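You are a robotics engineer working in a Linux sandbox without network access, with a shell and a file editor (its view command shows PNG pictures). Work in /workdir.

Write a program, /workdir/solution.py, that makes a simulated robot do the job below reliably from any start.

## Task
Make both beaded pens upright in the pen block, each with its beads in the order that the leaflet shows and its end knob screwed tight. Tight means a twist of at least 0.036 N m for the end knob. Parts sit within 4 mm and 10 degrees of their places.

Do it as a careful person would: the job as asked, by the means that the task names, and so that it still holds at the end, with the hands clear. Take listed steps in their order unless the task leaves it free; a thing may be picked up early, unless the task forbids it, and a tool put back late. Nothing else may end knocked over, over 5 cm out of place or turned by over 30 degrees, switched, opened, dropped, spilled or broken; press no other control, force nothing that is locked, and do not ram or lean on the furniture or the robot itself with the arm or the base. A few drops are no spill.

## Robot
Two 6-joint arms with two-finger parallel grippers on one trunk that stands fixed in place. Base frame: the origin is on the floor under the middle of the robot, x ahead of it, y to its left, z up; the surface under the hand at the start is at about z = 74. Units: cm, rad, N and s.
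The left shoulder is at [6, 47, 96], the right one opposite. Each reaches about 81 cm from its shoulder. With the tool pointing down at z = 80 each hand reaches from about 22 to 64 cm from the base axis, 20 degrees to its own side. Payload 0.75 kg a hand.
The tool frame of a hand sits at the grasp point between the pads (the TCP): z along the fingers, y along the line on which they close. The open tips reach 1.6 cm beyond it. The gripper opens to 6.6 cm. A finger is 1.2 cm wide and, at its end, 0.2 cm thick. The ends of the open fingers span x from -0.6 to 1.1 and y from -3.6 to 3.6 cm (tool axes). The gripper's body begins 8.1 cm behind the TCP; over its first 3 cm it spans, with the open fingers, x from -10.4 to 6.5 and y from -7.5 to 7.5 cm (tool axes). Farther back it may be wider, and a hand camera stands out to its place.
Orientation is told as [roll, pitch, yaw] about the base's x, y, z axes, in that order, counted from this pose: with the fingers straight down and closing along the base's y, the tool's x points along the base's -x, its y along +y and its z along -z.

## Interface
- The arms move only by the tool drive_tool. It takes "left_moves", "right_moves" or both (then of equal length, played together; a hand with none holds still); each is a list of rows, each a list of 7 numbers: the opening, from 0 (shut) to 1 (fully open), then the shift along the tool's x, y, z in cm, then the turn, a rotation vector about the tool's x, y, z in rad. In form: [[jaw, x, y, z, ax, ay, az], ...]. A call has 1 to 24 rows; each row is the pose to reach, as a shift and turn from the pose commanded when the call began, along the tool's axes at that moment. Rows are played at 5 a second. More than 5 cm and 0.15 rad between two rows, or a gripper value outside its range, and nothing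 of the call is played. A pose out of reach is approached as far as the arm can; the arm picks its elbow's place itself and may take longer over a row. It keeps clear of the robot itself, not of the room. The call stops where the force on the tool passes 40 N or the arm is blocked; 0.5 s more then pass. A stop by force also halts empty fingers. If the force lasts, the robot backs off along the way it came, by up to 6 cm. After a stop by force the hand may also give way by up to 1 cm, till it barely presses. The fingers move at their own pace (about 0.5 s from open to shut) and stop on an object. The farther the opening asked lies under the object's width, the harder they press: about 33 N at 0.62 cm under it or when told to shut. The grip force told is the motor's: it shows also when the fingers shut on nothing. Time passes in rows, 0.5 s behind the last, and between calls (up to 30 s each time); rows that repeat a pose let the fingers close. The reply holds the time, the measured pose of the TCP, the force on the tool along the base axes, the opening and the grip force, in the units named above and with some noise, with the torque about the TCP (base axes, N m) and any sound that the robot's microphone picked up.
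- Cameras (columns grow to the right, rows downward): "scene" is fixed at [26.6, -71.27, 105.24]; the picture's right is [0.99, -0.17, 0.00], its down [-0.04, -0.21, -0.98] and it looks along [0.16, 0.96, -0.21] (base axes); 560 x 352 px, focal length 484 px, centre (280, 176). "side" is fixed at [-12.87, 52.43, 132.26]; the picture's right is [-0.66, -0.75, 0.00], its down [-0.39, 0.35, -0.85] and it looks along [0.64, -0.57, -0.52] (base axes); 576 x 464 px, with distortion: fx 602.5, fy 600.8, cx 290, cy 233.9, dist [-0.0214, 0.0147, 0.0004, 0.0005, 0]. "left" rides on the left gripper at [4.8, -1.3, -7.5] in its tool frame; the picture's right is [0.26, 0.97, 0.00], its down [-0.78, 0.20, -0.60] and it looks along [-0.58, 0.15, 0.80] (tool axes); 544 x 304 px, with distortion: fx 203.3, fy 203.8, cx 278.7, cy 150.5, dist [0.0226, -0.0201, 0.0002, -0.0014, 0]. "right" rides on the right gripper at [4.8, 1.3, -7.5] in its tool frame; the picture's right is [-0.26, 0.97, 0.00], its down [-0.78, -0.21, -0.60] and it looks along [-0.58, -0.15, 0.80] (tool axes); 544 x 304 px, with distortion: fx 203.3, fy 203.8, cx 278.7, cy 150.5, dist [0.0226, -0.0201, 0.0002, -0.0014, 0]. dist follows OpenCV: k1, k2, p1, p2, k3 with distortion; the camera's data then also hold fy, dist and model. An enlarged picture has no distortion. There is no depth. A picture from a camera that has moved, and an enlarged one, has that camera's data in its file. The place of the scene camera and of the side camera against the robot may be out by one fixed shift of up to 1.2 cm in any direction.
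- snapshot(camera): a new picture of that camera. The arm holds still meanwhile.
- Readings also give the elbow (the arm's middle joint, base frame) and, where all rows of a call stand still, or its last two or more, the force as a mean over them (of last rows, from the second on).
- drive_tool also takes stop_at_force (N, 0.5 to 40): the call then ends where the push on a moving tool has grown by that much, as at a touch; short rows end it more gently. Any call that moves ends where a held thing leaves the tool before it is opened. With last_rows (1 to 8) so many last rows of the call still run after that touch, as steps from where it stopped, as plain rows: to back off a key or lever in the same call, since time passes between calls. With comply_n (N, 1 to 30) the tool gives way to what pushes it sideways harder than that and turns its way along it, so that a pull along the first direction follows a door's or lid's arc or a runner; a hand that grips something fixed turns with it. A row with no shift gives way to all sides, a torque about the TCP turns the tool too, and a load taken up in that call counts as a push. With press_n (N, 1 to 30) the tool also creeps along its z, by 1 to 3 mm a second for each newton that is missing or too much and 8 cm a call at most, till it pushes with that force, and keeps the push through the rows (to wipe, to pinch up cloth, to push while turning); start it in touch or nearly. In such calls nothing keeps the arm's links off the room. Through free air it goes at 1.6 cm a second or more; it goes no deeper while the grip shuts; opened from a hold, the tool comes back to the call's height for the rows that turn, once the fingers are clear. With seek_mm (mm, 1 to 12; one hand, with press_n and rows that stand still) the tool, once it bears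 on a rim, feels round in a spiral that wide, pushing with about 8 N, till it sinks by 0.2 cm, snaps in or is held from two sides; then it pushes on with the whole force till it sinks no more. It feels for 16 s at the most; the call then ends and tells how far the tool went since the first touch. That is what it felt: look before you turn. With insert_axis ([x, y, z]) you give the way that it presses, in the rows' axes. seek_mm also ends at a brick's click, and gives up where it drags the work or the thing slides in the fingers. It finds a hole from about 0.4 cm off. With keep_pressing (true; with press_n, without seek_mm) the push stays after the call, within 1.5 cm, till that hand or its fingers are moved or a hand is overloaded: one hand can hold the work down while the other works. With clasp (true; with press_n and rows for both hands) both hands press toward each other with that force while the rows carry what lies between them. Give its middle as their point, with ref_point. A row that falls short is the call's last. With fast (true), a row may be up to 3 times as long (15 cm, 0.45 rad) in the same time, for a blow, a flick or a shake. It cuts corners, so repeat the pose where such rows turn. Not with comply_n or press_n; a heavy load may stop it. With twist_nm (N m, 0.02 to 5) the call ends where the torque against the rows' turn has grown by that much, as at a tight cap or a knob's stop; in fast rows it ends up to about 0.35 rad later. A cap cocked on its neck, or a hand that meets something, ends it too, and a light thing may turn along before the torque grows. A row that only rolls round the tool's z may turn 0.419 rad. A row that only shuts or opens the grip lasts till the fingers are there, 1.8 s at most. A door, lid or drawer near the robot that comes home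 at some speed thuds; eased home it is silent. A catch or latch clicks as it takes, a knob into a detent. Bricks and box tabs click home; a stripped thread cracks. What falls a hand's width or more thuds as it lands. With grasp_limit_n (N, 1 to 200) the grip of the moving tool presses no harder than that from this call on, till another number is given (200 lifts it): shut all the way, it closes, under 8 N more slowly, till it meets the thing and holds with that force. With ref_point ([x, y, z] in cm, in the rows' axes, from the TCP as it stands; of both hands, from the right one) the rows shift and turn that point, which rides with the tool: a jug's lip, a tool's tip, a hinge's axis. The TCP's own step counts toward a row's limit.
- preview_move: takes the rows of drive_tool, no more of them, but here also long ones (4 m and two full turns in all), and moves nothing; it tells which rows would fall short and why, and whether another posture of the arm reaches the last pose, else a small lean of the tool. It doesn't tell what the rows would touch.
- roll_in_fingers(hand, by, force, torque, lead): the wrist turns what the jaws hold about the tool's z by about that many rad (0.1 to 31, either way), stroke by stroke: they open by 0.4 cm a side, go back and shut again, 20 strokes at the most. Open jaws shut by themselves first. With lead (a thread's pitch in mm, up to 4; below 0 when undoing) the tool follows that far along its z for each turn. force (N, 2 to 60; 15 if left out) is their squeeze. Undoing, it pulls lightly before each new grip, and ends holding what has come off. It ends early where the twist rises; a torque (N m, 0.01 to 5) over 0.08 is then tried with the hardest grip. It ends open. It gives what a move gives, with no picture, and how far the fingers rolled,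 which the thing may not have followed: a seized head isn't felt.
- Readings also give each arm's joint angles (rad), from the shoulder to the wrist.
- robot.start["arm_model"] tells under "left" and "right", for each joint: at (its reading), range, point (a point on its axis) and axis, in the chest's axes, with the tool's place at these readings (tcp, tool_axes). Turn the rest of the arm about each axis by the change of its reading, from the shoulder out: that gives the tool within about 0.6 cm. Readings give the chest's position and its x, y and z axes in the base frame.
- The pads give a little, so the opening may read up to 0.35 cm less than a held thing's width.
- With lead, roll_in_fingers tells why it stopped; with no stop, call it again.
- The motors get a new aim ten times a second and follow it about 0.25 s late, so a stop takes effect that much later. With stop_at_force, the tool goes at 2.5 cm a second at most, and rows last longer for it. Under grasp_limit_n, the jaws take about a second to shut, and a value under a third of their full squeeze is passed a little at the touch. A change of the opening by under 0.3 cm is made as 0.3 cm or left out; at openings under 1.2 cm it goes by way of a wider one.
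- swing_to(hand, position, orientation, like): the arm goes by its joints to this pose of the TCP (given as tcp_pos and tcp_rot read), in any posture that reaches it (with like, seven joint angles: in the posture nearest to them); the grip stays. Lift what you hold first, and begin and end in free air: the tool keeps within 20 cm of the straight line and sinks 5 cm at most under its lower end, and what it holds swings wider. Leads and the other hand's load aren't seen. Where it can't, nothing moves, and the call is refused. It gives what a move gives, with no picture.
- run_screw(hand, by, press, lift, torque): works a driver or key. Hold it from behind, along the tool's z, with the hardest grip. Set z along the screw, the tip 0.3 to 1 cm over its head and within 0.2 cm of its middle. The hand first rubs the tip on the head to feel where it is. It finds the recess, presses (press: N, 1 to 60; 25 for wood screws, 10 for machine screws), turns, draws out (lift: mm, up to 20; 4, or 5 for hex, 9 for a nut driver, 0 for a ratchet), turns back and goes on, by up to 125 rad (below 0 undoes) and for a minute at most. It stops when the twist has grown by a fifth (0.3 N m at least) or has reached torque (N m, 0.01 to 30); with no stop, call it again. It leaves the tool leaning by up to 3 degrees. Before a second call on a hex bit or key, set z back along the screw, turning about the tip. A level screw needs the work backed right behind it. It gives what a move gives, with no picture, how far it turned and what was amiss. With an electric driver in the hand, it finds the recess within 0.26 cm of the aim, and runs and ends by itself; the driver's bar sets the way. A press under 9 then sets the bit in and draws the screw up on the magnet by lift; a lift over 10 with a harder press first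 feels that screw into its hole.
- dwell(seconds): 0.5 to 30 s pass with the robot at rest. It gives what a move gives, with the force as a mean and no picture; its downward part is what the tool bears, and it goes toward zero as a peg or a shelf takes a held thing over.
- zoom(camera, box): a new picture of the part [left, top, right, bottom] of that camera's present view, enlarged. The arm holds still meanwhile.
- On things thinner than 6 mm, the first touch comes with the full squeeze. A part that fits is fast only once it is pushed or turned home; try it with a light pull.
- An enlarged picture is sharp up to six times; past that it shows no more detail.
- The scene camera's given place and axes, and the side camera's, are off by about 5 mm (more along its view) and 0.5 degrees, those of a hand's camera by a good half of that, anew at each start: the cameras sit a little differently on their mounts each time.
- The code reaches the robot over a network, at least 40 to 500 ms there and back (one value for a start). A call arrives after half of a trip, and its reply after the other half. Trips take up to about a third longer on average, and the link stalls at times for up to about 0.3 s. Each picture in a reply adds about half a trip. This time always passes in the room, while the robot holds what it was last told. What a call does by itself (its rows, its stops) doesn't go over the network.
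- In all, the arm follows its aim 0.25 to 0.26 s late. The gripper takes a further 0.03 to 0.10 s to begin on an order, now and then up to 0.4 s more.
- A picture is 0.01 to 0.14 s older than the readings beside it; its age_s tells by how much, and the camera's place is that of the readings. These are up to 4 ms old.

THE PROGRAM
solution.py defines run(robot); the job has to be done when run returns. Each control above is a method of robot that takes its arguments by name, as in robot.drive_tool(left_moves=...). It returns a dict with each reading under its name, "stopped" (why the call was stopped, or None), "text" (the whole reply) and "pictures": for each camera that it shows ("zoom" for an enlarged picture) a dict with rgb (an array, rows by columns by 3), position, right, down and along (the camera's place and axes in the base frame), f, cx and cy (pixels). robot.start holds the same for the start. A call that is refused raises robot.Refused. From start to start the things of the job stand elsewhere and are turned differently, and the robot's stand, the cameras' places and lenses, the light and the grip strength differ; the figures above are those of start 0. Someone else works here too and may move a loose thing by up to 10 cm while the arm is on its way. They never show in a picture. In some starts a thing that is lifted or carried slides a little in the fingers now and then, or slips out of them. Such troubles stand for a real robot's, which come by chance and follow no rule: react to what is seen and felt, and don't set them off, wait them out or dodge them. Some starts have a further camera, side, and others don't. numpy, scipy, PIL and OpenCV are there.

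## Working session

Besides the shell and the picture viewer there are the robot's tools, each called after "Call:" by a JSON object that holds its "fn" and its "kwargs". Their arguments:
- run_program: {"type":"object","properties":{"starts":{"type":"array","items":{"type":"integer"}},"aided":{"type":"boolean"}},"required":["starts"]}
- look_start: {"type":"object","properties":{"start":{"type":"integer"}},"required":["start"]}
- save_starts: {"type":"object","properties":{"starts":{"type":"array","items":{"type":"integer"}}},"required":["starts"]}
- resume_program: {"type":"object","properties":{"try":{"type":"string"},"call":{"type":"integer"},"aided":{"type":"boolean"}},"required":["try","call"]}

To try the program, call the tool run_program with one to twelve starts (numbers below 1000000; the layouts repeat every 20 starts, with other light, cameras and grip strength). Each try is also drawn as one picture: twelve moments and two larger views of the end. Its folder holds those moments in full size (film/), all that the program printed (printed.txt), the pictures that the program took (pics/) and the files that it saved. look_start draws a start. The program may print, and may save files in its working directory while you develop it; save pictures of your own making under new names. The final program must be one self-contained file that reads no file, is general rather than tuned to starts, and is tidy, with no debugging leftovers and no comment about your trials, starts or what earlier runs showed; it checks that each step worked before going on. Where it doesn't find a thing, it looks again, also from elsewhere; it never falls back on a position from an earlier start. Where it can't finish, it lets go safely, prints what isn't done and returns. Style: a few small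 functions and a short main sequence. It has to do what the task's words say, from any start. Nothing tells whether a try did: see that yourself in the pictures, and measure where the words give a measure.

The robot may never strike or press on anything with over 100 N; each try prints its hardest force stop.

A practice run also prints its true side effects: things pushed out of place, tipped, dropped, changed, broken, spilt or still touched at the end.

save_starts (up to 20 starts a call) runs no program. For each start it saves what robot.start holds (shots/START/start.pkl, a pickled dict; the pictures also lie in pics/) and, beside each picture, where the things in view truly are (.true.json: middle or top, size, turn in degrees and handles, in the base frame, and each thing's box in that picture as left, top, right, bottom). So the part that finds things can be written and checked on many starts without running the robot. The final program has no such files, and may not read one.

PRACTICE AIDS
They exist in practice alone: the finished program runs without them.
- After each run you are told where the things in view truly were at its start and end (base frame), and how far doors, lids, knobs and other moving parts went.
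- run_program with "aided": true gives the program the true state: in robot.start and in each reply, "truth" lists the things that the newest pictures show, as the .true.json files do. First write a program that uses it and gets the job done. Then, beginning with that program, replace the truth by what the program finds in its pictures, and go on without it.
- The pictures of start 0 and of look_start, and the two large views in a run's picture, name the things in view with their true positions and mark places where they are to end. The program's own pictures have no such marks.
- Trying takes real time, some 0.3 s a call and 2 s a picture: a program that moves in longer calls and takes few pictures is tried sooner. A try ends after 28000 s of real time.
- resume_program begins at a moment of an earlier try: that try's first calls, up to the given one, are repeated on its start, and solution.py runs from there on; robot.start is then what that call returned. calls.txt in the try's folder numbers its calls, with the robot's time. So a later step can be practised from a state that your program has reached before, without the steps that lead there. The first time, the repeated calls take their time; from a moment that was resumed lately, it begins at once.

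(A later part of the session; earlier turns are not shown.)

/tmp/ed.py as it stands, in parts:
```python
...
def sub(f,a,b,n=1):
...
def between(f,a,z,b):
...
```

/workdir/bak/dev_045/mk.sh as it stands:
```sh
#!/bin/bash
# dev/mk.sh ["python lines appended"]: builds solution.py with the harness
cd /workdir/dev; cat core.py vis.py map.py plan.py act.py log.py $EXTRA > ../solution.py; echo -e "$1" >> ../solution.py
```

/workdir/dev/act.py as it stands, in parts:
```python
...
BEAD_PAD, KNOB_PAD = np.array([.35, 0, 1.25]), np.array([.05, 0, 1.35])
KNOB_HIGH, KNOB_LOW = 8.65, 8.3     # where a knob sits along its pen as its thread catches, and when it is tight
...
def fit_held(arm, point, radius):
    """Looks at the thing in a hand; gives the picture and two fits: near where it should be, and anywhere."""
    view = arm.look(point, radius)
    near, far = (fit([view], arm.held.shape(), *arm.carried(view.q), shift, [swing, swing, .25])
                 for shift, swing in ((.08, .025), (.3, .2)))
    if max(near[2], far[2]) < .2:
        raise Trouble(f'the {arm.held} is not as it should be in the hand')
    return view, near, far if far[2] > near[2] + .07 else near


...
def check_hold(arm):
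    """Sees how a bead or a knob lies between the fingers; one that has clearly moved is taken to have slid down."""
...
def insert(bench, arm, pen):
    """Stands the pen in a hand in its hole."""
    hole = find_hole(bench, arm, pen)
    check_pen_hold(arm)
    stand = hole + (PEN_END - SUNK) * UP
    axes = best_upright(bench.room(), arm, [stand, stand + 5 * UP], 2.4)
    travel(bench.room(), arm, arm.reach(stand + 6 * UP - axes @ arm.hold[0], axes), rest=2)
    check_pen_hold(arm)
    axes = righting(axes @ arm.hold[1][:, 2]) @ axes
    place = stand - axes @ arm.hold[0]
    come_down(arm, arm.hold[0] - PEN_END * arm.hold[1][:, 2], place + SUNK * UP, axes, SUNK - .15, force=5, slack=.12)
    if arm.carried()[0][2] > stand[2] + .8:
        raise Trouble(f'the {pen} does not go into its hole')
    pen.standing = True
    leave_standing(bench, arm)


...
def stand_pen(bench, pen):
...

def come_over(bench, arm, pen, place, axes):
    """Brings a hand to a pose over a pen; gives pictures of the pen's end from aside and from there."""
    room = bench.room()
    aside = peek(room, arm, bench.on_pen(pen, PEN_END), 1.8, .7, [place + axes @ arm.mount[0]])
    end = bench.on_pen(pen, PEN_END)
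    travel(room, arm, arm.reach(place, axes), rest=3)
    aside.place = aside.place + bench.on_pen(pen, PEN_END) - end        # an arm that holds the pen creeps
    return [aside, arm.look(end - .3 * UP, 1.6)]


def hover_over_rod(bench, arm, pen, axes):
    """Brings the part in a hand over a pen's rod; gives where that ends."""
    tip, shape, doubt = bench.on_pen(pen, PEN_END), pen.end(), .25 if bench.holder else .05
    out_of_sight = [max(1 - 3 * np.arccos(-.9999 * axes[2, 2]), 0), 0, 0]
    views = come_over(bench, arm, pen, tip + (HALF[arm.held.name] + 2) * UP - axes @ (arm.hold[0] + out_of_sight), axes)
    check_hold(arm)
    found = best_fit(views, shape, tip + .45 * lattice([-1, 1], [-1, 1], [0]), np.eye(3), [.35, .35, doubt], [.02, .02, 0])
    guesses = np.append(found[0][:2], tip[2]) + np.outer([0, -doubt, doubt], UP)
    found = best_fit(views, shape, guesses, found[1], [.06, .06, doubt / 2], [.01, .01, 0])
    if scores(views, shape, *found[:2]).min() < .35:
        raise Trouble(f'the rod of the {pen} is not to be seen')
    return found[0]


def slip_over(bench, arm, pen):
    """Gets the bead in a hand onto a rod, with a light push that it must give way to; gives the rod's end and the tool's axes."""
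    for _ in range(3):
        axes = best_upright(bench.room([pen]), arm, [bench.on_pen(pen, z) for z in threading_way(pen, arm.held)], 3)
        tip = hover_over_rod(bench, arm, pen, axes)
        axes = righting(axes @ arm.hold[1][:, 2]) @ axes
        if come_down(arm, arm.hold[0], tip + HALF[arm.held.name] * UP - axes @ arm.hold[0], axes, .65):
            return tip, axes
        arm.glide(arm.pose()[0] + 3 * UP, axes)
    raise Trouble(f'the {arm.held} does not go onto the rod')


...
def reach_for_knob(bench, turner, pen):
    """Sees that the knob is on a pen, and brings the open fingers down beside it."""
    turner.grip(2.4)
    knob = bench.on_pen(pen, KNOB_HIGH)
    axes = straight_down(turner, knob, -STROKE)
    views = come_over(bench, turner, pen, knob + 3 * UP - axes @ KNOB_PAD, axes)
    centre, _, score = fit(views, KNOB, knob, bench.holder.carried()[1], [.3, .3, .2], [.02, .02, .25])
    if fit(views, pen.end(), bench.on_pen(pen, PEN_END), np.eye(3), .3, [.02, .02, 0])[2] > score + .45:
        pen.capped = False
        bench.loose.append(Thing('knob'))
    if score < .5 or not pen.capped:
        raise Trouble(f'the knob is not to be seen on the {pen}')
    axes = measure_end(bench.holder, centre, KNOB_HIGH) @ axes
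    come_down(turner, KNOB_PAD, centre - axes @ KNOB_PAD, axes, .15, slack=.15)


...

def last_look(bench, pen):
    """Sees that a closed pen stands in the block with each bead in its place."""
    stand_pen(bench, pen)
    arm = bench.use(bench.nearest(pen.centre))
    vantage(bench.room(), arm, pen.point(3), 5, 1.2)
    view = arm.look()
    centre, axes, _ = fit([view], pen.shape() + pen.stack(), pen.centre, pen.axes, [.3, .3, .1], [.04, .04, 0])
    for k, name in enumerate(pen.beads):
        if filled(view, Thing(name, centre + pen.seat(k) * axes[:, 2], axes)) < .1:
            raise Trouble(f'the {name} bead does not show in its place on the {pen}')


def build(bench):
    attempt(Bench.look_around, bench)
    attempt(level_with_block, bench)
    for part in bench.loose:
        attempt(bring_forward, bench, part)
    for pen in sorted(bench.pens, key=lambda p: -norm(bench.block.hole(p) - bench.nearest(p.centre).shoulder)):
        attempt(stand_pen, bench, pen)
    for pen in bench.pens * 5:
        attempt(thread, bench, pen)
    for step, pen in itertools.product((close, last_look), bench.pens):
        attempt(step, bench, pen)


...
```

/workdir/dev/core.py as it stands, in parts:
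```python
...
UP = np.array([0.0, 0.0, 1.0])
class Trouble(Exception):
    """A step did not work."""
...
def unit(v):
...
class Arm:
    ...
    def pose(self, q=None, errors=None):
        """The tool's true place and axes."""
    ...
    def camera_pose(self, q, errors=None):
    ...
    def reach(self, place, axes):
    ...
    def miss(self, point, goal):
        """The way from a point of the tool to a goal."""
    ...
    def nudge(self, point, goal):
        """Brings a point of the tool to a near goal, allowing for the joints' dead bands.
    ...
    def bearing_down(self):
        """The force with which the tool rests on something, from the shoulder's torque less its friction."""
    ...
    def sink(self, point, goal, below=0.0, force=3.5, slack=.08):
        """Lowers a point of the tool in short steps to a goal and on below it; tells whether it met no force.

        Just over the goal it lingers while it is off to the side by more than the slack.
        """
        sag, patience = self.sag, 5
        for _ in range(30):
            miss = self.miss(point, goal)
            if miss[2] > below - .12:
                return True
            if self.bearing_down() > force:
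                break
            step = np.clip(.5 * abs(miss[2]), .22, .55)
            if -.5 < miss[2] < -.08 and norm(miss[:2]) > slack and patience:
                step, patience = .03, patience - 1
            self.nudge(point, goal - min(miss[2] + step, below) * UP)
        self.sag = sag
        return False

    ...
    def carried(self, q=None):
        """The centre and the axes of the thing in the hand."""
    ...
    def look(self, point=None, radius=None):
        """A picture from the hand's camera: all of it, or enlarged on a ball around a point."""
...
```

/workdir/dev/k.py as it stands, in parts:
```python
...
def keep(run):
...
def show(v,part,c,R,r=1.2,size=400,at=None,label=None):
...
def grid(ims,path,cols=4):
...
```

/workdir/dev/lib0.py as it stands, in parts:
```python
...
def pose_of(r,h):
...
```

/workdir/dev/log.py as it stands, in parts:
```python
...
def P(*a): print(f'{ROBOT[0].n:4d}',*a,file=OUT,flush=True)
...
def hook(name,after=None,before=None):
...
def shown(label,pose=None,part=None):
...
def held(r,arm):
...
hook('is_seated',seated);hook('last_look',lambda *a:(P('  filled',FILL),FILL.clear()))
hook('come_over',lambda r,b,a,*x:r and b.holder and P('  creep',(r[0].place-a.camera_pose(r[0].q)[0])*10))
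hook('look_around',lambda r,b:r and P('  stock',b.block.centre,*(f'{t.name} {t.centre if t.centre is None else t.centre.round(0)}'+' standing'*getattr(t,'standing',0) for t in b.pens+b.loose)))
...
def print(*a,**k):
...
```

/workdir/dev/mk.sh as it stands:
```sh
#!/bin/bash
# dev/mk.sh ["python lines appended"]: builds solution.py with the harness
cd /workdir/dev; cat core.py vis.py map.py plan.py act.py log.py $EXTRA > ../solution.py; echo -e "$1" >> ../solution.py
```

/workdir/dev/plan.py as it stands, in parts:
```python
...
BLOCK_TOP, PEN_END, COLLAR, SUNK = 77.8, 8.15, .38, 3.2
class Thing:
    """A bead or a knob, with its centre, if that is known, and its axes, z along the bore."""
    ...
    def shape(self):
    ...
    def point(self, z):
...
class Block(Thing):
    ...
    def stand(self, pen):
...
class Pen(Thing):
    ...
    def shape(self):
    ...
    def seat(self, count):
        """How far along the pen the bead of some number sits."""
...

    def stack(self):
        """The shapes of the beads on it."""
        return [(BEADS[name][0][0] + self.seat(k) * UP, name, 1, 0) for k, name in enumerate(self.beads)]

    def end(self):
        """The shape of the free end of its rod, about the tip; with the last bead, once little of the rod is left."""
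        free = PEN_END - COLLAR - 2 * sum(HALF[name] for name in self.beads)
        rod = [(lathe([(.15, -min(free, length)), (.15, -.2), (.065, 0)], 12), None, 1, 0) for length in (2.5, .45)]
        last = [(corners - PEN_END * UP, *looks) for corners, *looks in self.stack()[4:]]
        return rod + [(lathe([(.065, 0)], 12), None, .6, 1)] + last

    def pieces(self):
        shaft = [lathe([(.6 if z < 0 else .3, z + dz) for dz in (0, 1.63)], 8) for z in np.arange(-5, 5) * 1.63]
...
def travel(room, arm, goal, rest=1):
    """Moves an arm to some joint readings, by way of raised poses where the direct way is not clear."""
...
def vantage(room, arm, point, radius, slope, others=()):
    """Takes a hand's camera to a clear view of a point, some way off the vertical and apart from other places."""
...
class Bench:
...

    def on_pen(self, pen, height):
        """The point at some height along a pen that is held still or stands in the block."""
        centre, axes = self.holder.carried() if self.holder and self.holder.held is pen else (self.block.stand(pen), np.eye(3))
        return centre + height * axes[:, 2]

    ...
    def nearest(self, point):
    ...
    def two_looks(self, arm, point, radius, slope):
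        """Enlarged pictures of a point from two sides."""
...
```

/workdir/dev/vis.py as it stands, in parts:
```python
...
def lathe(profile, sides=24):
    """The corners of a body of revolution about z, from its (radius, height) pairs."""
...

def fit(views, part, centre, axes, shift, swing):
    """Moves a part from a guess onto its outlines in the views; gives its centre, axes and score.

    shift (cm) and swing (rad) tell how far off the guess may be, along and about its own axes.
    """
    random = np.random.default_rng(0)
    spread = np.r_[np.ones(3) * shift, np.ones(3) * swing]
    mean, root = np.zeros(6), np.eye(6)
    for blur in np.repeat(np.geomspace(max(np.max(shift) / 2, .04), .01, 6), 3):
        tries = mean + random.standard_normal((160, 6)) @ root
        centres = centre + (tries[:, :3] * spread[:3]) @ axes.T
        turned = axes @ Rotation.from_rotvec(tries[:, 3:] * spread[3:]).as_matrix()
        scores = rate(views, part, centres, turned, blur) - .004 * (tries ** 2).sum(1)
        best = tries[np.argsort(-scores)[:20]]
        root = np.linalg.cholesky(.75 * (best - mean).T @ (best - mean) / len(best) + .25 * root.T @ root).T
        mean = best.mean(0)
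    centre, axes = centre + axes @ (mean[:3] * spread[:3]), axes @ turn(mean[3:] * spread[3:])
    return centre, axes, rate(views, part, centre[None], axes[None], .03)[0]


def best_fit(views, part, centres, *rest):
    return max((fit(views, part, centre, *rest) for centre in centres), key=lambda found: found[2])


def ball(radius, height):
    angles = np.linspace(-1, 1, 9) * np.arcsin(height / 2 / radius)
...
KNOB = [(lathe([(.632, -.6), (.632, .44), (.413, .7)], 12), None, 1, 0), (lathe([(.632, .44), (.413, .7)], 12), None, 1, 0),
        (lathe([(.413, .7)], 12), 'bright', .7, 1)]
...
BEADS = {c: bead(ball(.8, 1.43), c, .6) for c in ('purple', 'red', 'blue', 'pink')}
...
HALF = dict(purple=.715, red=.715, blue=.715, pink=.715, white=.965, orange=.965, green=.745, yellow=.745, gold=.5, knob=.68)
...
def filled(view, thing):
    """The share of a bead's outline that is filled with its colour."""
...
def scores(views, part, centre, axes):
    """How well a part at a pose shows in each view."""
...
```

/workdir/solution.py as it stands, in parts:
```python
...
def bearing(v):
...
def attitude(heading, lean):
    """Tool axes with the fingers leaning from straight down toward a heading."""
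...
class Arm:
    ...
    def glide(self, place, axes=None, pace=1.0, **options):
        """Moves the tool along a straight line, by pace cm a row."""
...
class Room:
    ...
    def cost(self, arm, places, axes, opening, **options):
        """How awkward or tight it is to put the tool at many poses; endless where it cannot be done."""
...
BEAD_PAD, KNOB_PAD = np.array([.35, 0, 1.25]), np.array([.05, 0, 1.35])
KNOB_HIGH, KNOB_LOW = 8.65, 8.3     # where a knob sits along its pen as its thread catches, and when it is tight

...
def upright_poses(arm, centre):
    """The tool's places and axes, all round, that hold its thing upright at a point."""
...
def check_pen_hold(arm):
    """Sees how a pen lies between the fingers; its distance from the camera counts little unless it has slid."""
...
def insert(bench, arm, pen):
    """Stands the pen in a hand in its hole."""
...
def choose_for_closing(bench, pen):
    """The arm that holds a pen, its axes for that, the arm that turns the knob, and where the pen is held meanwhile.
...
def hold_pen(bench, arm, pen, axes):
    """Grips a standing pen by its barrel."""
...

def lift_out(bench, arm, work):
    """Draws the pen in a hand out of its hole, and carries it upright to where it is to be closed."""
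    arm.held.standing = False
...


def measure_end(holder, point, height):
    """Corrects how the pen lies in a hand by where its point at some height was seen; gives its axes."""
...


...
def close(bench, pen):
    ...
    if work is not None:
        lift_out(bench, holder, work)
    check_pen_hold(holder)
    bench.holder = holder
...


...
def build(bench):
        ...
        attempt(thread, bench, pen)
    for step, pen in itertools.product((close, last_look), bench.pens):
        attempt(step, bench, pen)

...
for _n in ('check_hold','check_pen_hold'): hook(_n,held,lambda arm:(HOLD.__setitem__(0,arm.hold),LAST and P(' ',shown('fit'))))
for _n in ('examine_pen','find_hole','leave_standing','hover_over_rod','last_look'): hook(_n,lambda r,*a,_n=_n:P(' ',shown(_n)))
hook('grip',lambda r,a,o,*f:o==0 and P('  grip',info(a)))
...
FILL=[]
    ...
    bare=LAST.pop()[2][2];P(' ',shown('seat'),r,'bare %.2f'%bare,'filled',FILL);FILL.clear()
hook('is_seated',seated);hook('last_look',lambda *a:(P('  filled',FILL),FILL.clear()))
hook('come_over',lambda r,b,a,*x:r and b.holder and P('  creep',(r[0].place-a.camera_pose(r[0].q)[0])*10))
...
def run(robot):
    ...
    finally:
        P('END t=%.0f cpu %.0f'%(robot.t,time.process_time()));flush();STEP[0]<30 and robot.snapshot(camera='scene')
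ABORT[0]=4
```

View /workdir/runs/045_start21/film.png

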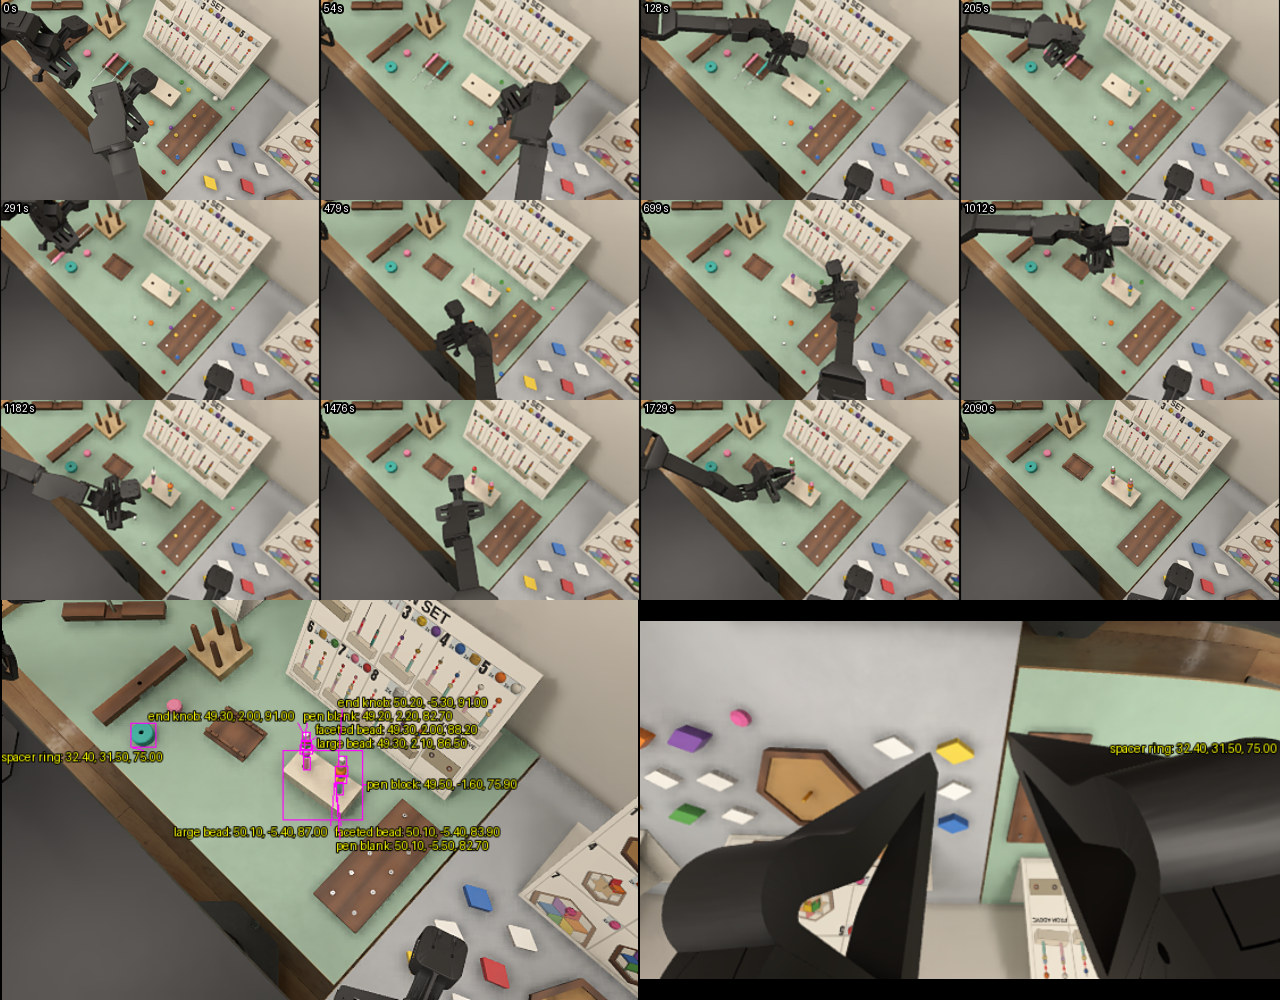

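```bash
cd /workdir; cat dev/ed.py; cat > dev/_e.py <<'E'
from ed import *
sub('core.py','''            miss = self.miss(point, goal)
            if miss[2] > below - .12:
                return True
            if self.bearing_down() > force:
                break
            step = np.clip(.5 * abs(miss[2]), .22, .55)
            if -.5 < miss[2] < -.08 and norm(miss[:2]) > slack and patience:
                step, patience = .03, patience - 1
            self.nudge(point, goal - min(miss[2] + step, below) * UP)
''','''            miss, load = self.miss(point, goal), self.bearing_down()
            if miss[2] > below - .12:
                return True
            if load > force:
                break
            stiction = .1 * np.clip(-2 - load, 0, 3)
            step = min(np.clip(.5 * abs(miss[2]), .22, .55), below - miss[2]) + stiction
            if -.5 < miss[2] < -.08 and norm(miss[:2]) > slack and patience:
                step, patience = .03, patience - 1
            self.nudge(point, goal - (miss[2] + step) * UP)
''')
sub('act.py','force=5, slack=.12)','force=5, slack=.2)')
sub('vis.py','def fit(views, part, centre, axes, shift, swing):','def fit(views, part, centre, axes, shift, swing, frame=None):')
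sub('vis.py','''    shift (cm) and swing (rad) tell how far off the guess may be, along and about its own axes.
    """
    random = np.random.default_rng(0)
''','''    shift (cm) and swing (rad) tell how far off the guess may be: along its own axes or those of a frame, and about its own.
    """
    random, frame = np.random.default_rng(0), axes if frame is None else frame
''')
sub('vis.py','(tries[:, :3] * spread[:3]) @ axes.T','(tries[:, :3] * spread[:3]) @ frame.T')
sub('vis.py','centre + axes @ (mean[:3] * spread[:3])','centre + frame @ (mean[:3] * spread[:3])')
sub('vis.py','''def best_fit(views, part, centres, *rest):
    return max((fit(views, part, centre, *rest) for centre in centres), key=lambda found: found[2])


''','')
sub('act.py','''    near, far = (fit([view], arm.held.shape(), *arm.carried(view.q), shift, [swing, swing, .25])
''','''    near, far = (fit([view], arm.held.shape(), *arm.carried(view.q), [shift, .05, shift], [swing, swing, .25], arm.pose(view.q)[1])
''')
sub('plan.py','''    def stack(self):
        """The shapes of the beads on it."""
        return [(BEADS[name][0][0] + self.seat(k) * UP, name, 1, 0) for k, name in enumerate(self.beads)]
''','''    def stack(self):
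        """The shapes of the beads on it."""
        return [(BEADS[name][0][0] + self.seat(k) * UP, name, 1, 0) for k, name in enumerate(self.beads)]

    def bare(self):
        """How much of its rod the beads leave free."""
        return PEN_END - COLLAR - 2 * sum(HALF[name] for name in self.beads)

    def whole(self):
        rod = lathe([(.15, PEN_END - self.bare()), (.15, PEN_END)], 12)
        return self.shape() + self.stack() + [(rod, None, self.bare() / 4, 0)]
''')
sub('plan.py','''        free = PEN_END - COLLAR - 2 * sum(HALF[name] for name in self.beads)
        rod = [(lathe([(.15, -min(free, length))''','''        rod = [(lathe([(.15, -min(self.bare(), length))''')
between('act.py','def come_over(','def slip_over(','''def come_over(bench, arm, pen, place, axes):
    """Brings a hand to a pose over a pen; gives close pictures of the pen's end from aside and from there, and the pen's pose."""
    def pictures():
        return arm.look(bench.on_pen(pen, PEN_END - .2), 1.7), arm.look(bench.on_pen(pen, 2), 6)

    room = bench.room()
    vantage(room, arm, bench.on_pen(pen, PEN_END), 1.8, .7, [place + axes @ arm.mount[0]])
    aside, end = pictures(), bench.on_pen(pen, PEN_END)
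    travel(room, arm, arm.reach(place, axes), rest=3)
    close, wide = zip(aside, pictures())
    for view in aside:
        view.place = view.place + bench.on_pen(pen, PEN_END) - end      # an arm that holds the pen creeps
    return close, *fit(wide, pen.whole(), *bench.pose_of(pen), [.35, .35, .2 if bench.holder else .05], [.04, .04, 0])[:2]


def hover_over_rod(bench, arm, pen, axes):
    """Brings the part in a hand over a pen's rod; gives where that ends."""
    out_of_sight = [max(1 - 3 * np.arccos(-.9999 * axes[2, 2]), 0), 0, 0]
    place = bench.on_pen(pen, PEN_END) + (HALF[arm.held.name] + 2) * UP - axes @ (arm.hold[0] + out_of_sight)
    views, centre, pen_axes = come_over(bench, arm, pen, place, axes)
    check_hold(arm)
    rough = centre + PEN_END * pen_axes[:, 2]
    tip, pen_axes, _ = fit(views, pen.end(), rough, pen_axes, .1, [.01, .01, 0])
    if scores(views, pen.end(), tip, pen_axes).min() < .35 or norm(tip - rough) > .35:
        raise Trouble(f'the rod of the {pen} is not to be seen')
    return tip


''')
sub('plan.py','''    def on_pen(self, pen, height):
        """The point at some height along a pen that is held still or stands in the block."""
        centre, axes = self.holder.carried() if self.holder and self.holder.held is pen else (self.block.stand(pen), np.eye(3))
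''','''    def pose_of(self, pen):
        """The centre and the axes of a pen that is held still or stands in the block."""
        return self.holder.carried() if self.holder and self.holder.held is pen else (self.block.stand(pen), np.eye(3))

    def on_pen(self, pen, height):
        centre, axes = self.pose_of(pen)
''')
sub('act.py','''    views = come_over(bench, turner, pen, knob + 3 * UP - axes @ KNOB_PAD, axes)
    centre, _, score = fit(views, KNOB, knob, bench.holder.carried()[1], [.3, .3, .2], [.02, .02, .25])
    if fit(views, pen.end(), bench.on_pen(pen, PEN_END), np.eye(3), .3, [.02, .02, 0])[2] > score + .45:
''','''    views, middle, pen_axes = come_over(bench, turner, pen, knob + 3 * UP - axes @ KNOB_PAD, axes)
    centre, _, score = fit(views, KNOB, middle + KNOB_HIGH * pen_axes[:, 2], pen_axes, [.15, .15, .2], [.02, .02, .25])
    if fit(views, pen.end(), middle + PEN_END * pen_axes[:, 2], pen_axes, .15, [.02, .02, 0])[2] > score + .45:
''')
between('act.py','def last_look(','def build(','''def last_look(bench, pen):
    """Sees that a closed pen stands in the block with each bead in its place."""
    stand_pen(bench, pen)
    views = bench.two_looks(bench.nearest(pen.centre), pen.point(2), 7, 1.1)
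    centre, axes, _ = fit(views, pen.whole(), *bench.pose_of(pen), [.3, .3, .1], [.04, .04, 0])
    for k, name in enumerate(pen.beads):
        if max(filled(view, Thing(name, centre + pen.seat(k) * axes[:, 2], axes)) for view in views) < .2:
            raise Trouble(f'the {name} bead does not show in its place on the {pen}')


''')
sub('log.py',"hook('come_over',lambda r,b,a,*x:r and b.holder and P('  creep',(r[0].place-a.camera_pose(r[0].q)[0])*10))","hook('come_over',lambda r,b,a,pen,*x:r and P(' ',shown('whole'),'tip',r[1]+PEN_END*r[2][:,2]))")
E
cd dev; ./py _e.py; cd ..; cat > dev/_v.py <<'E'
exec(open('/workdir/dev/k.py').read())
import re
# hold fits: any false slide? does it find a real one?
bad=0;n=0;errs=[]
for s in (21,23,26,27,30,36):
    K=keep(f'045_start{s}');log=open(f'/workdir/runs/045_start{s}/log.txt').read().splitlines();name=None
    B=None
    for l in log:
        m=re.search(r'picked (\w+)( \w+)?',l)
        if m: name=m.group(1) if m.group(2)!=' pen' else None
        m=re.search(r'#(\d+) held',l)
        if m and name and not l.rstrip().endswith(('1.06','1.05','1.07','1.04')):
            _,V,c0,R0,c,R=K[int(m.group(1))];v=V[0]
            side=1 if v.arm=='left' else -1
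            M=np.array([[.26*side,.97,0],[-.78,.2*side,-.6],[-.58,.15*side,.8]]).T
            # zoomed pictures keep the camera's axes
            T=v.axes@np.linalg.inv(M)
            out=[]
            for d in (0,.3):
                near,far=(fit(V,BEADS[name],c0+d*UP,R0,[sh,.05,sh],[sw,sw,.25],T) for sh,sw in ((.08,.025),(.3,.2)))
                best=far if far[2]>near[2]+.07 else near
                ray=unit(best[0]-v.place);sight=c0-v.place
                out.append((best is far,norm(ray*norm(sight)-sight).round(2),round(near[2],2),round(far[2],2),np.degrees(np.arccos(min(1,best[1][:,2]@R0[:,2]))).round()))
            n+=1
            if out[0][0] or out[0][1]>.13 or out[1][1]>.15 or out[1][4]>8: print(s,m.group(1),name,out)
print(n)
E
dev/py dev/_v.py
```

```text
import sys
def sub(f,a,b,n=1):
    p=f'/workdir/dev/{f}.py';s=open(p).read()
    assert s.count(a)>=1,(f,a)
    assert n!=1 or s.count(a)==1,(f,a,s.count(a))
    open(p,'w').write(s.replace(a,b))
def between(f,a,z,b):
    p=f'/workdir/dev/{f}.py';s=open(p).read();i=s.index(a);j=s.index(z,i+1) if z else len(s)
    open(p,'w').write(s[:i]+b+s[j:])
python3.13: can't open file '/workdir/_e.py': [Errno 2] No such file or directory
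Traceback (most recent call last):
  File "/workdir/dev/_v.py", line 20, in <module>
    near,far=(fit(V,BEADS[name],c0+d*UP,R0,[sh,.05,sh],[sw,sw,.25],T) for sh,sw in ((.08,.025),(.3,.2)))
    ^^^^^^^^
  File "/workdir/dev/_v.py", line 20, in <genexpr>
    near,far=(fit(V,BEADS[name],c0+d*UP,R0,[sh,.05,sh],[sw,sw,.25],T) for sh,sw in ((.08,.025),(.3,.2)))
              ~~~^^^^^^^^^^^^^^^^^^^^^^^^^^^^^^^^^^^^^^^^^^^^^^^^^^^^
TypeError: fit() takes 6 positional arguments but 7 were given
```

```bash
cd /workdir; sed -i "s/\.py',/',/" dev/_e.py; dev/py dev/_e.py && dev/py dev/_v.py
```

```text
21 81 green [(False, np.float64(0.18), np.float64(0.66), np.float64(0.66), np.float64(1.0)), (False, np.float64(0.18), np.float64(0.66), np.float64(0.67), np.float64(1.0))]
23 70 green [(False, np.float64(0.15), np.float64(0.93), np.float64(0.92), np.float64(4.0)), (True, np.float64(0.15), np.float64(0.17), np.float64(0.92), np.float64(5.0))]
23 100 knob [(False, np.float64(0.06), np.float64(0.57), np.float64(0.52), np.float64(2.0)), (False, np.float64(0.38), np.float64(0.48), np.float64(0.47), np.float64(3.0))]
26 39 blue [(True, np.float64(0.01), np.float64(0.89), np.float64(0.97), np.float64(5.0)), (True, np.float64(0.02), np.float64(0.88), np.float64(0.95), np.float64(5.0))]
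26 71 red [(True, np.float64(0.02), np.float64(0.62), np.float64(0.69), np.float64(3.0)), (True, np.float64(0.02), np.float64(0.58), np.float64(0.69), np.float64(3.0))]
27 96 knob [(False, np.float64(0.14), np.float64(0.67), np.float64(0.68), np.float64(1.0)), (False, np.float64(0.13), np.float64(0.67), np.float64(0.71), np.float64(1.0))]
30 49 gold [(True, np.float64(0.08), np.float64(0.37), np.float64(0.46), np.float64(13.0)), (True, np.float64(0.09), np.float64(0.34), np.float64(0.47), np.float64(12.0))]
36 102 knob [(True, np.float64(0.13), np.float64(0.58), np.float64(0.71), np.float64(18.0)), (False, np.float64(0.45), np.float64(0.63), np.float64(0.7), np.float64(2.0))]
36 103 knob [(False, np.float64(0.18), np.float64(0.63), np.float64(0.7), np.float64(2.0)), (False, np.float64(0.38), np.float64(0.64), np.float64(0.65), np.float64(0.0))]
79
```

```bash
cd /workdir; cat > dev/_v.py <<'E'
exec(open('/workdir/dev/k.py').read())
ims=[]
for s,k,n in ((36,102,'knob'),(36,103,'knob'),(23,100,'knob'),(27,96,'knob'),(21,81,'green'),(23,70,'green')):
    l,V,c0,R0,c,R=keep(f'045_start{s}')[k]
    for v in V: ims+=[show(v,BEADS[n],c,R,1.3,380,label=f'{s} {k}'),show(v,BEADS[n],c0,R0,1.3,380,at=c,label=f'{k} prior')]
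grid(ims,'/workdir/v/t.jpg',4)
E
dev/py dev/_v.py; grep -A8 "#102 held" runs/045_start36/log.txt | cut -c1-200
```

```text
 747   #102 held hold [-1.69 -0.02  0.43] was [-1.62  0.    0.48] turned 0.8 sc 1.04 w 1.08
 750   #103 held hold [-1.69 -0.04  0.44] was [-1.69 -0.02  0.43] turned 0.2 sc 1.01 w 1.08
 754   creep [-0.16 -0.18  0.59]
 755   #104 held hold [0.08 0.03 1.35] was [0.05 0.   1.34] turned 0.0 sc 0.64 w 1.15
 755   #105 hover_over_rod [40.05  8.21 92.72] moved [-0.    0.   -0.17] tilt 2 sc [1.21 1.37]
 755   False  pen tilt [0.01 0.02]
 767   sunk False knob n 11 -0.4 -0.0 1.7 -3.1 | 0.5 -0.2 0.5 -2.9 | 0.7 -0.3 -0.7 0.2 | 0.8 -0.8 -2.9 0.8 | 0.6 -0.7 -3.1 -0.3 | -0.2 -0.2 -3.2 0.1 | end [ 0.18 -0.65 -4.77] f 3.5
 769   pull [-0.02  0.05  8.47] [39.93  8.32 94.14] [39.88  7.94 84.32]
 770   grip l [39.96  8.34 94.13] lean 0.03 w 1.19 F [-1.3  1.9  4.9]
```

View /workdir/v/t.jpg

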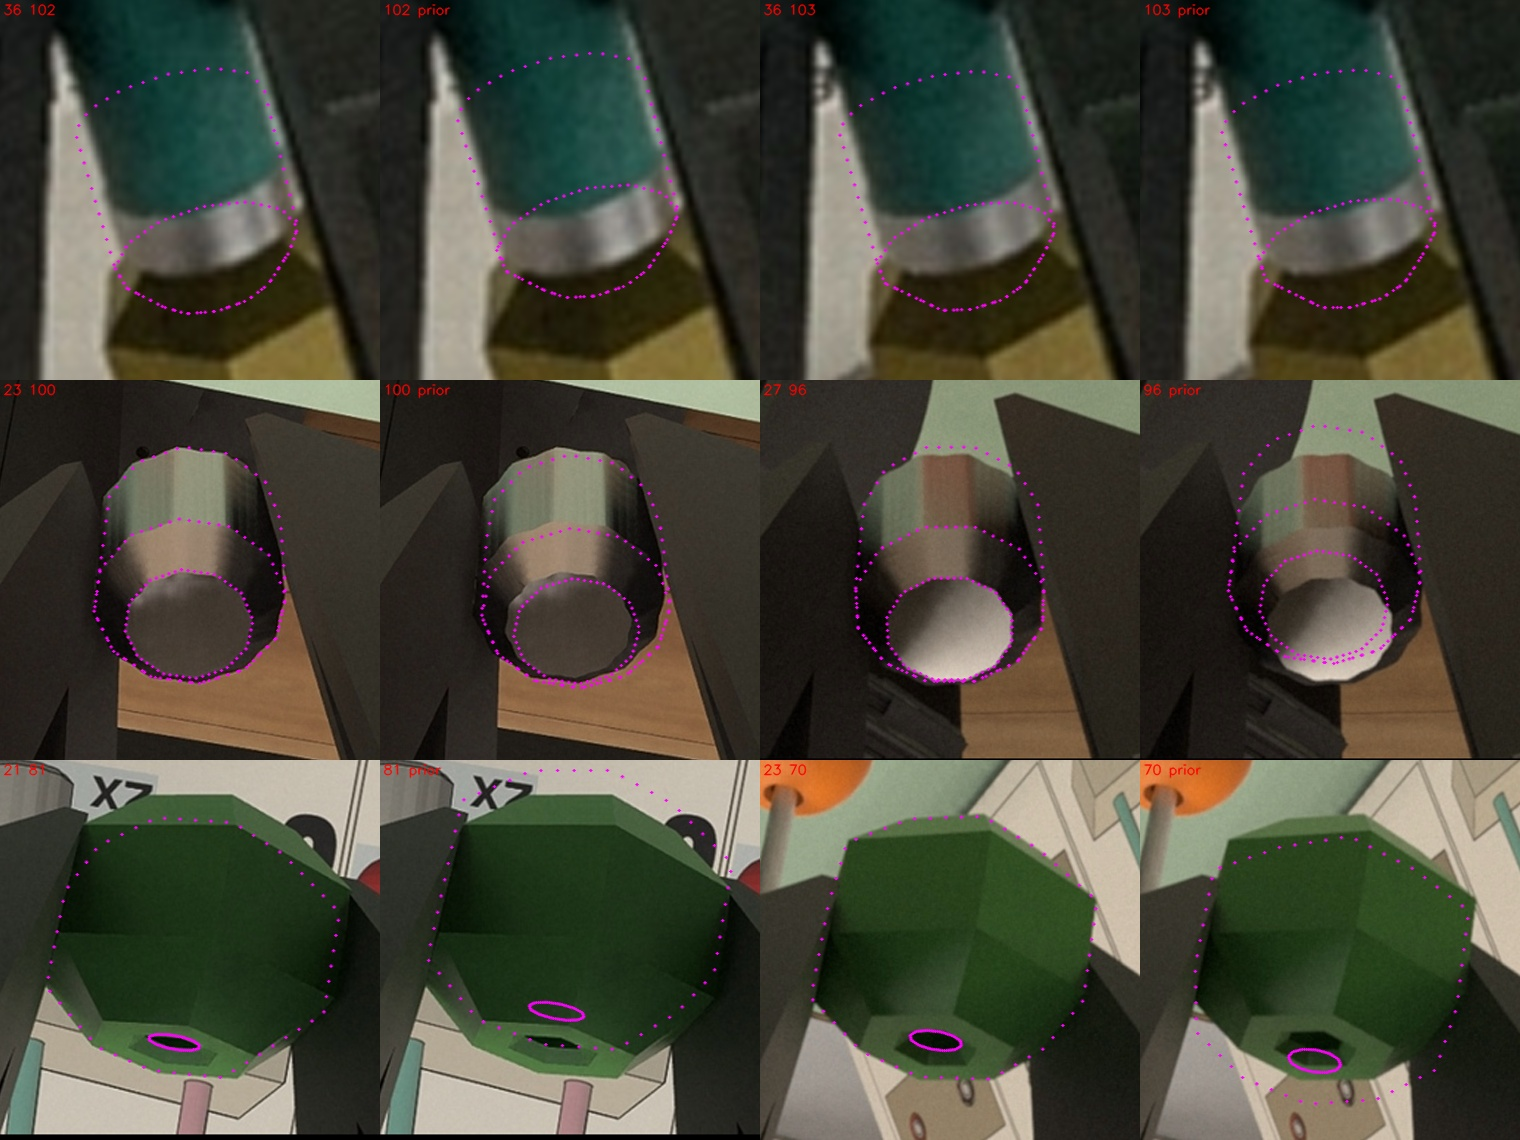

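```bash
cd /workdir; cat > dev/_e.py <<'E'
from ed import *
between('act','def lift_out(','def measure_end(','''def lift_out(arm):
    arm.held.standing = False
    arm.glide(arm.pose()[0] + 5 * UP, pace=.5, touching=True)
    check_pen_hold(arm)


def carry_to(bench, arm, work):
    """Takes the pen in a hand upright to where it is to be closed."""
    room, (places, axes) = bench.room(), upright_poses(arm, work)
    radial = attitude(bearing(work - arm.shoulder), 1.25)[:, 2]
    best = (room.cost(arm, places, axes, 1.2) + .6 * norm(axes[:, :, 2] - radial, axis=1) ** 2).argmin()
    travel(room, arm, arm.reach(places[best], axes[best]))
    arm.glide(arm.pose()[0] + .5 * UP, rest=3)      # after a rise, the joints' friction bears a push from above


''')
sub('act','''        lift_out(bench, holder, work)
''','''        lift_out(holder)
        carry_to(bench, holder, work)
''')
between('act','def last_look(','def build(','''def inspect(bench, pen):
    """Sees that a closed pen stands in the block with each bead in its place; gives how far it leans."""
    views = bench.two_looks(bench.nearest(pen.centre), pen.point(2), 7, 1.1)
    centre, axes, _ = fit(views, pen.whole(), *bench.pose_of(pen), [.3, .3, .1], [.04, .04, 0])
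    for k, name in enumerate(pen.beads):
        if max(filled(view, Thing(name, centre + pen.seat(k) * axes[:, 2], axes)) for view in views) < .2:
            raise Trouble(f'the {name} bead does not show in its place on the {pen}')
    return norm(axes[:2, 2])


def straighten(bench, pen):
    """Stands a finished pen in its hole anew while it leans too far."""
    stand_pen(bench, pen)
    for _ in range(3):
        if inspect(bench, pen) < MOST_LEAN:
            return
        arm, axes = choose_for_closing(bench, pen)[:2]
        hold_pen(bench, arm, pen, axes)
        lift_out(arm)
        insert(bench, arm, pen)
    raise Trouble(f'the {pen} leans in its hole')


''')
sub('act','(close, last_look)','(close, straighten)')
sub('act',"KNOB_HIGH, KNOB_LOW =","MOST_LEAN = .05     # rad; a pen's middle then lies 3.4 mm off its hole's axis\nKNOB_HIGH, KNOB_LOW =")
sub('log',"'hover_over_rod','last_look')","'hover_over_rod','inspect')")
sub('log',"hook('last_look',lambda *a:(P('  filled',FILL),FILL.clear()))","hook('inspect',lambda r,*a:(P('  filled',FILL,'lean',r),FILL.clear()))")
sub('log',"STEP[0]<30 and robot.snapshot(camera='scene')","pass")
E
dev/py dev/_e.py; dev/mk.sh 'ABORT[0]=4'; cp -r dev bak/dev_046; python3 -m pyflakes solution.py 2>/dev/null | head; dev/py -c "import ast;ast.parse(open('/workdir/solution.py').read())"
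```

```text
(no output)
```

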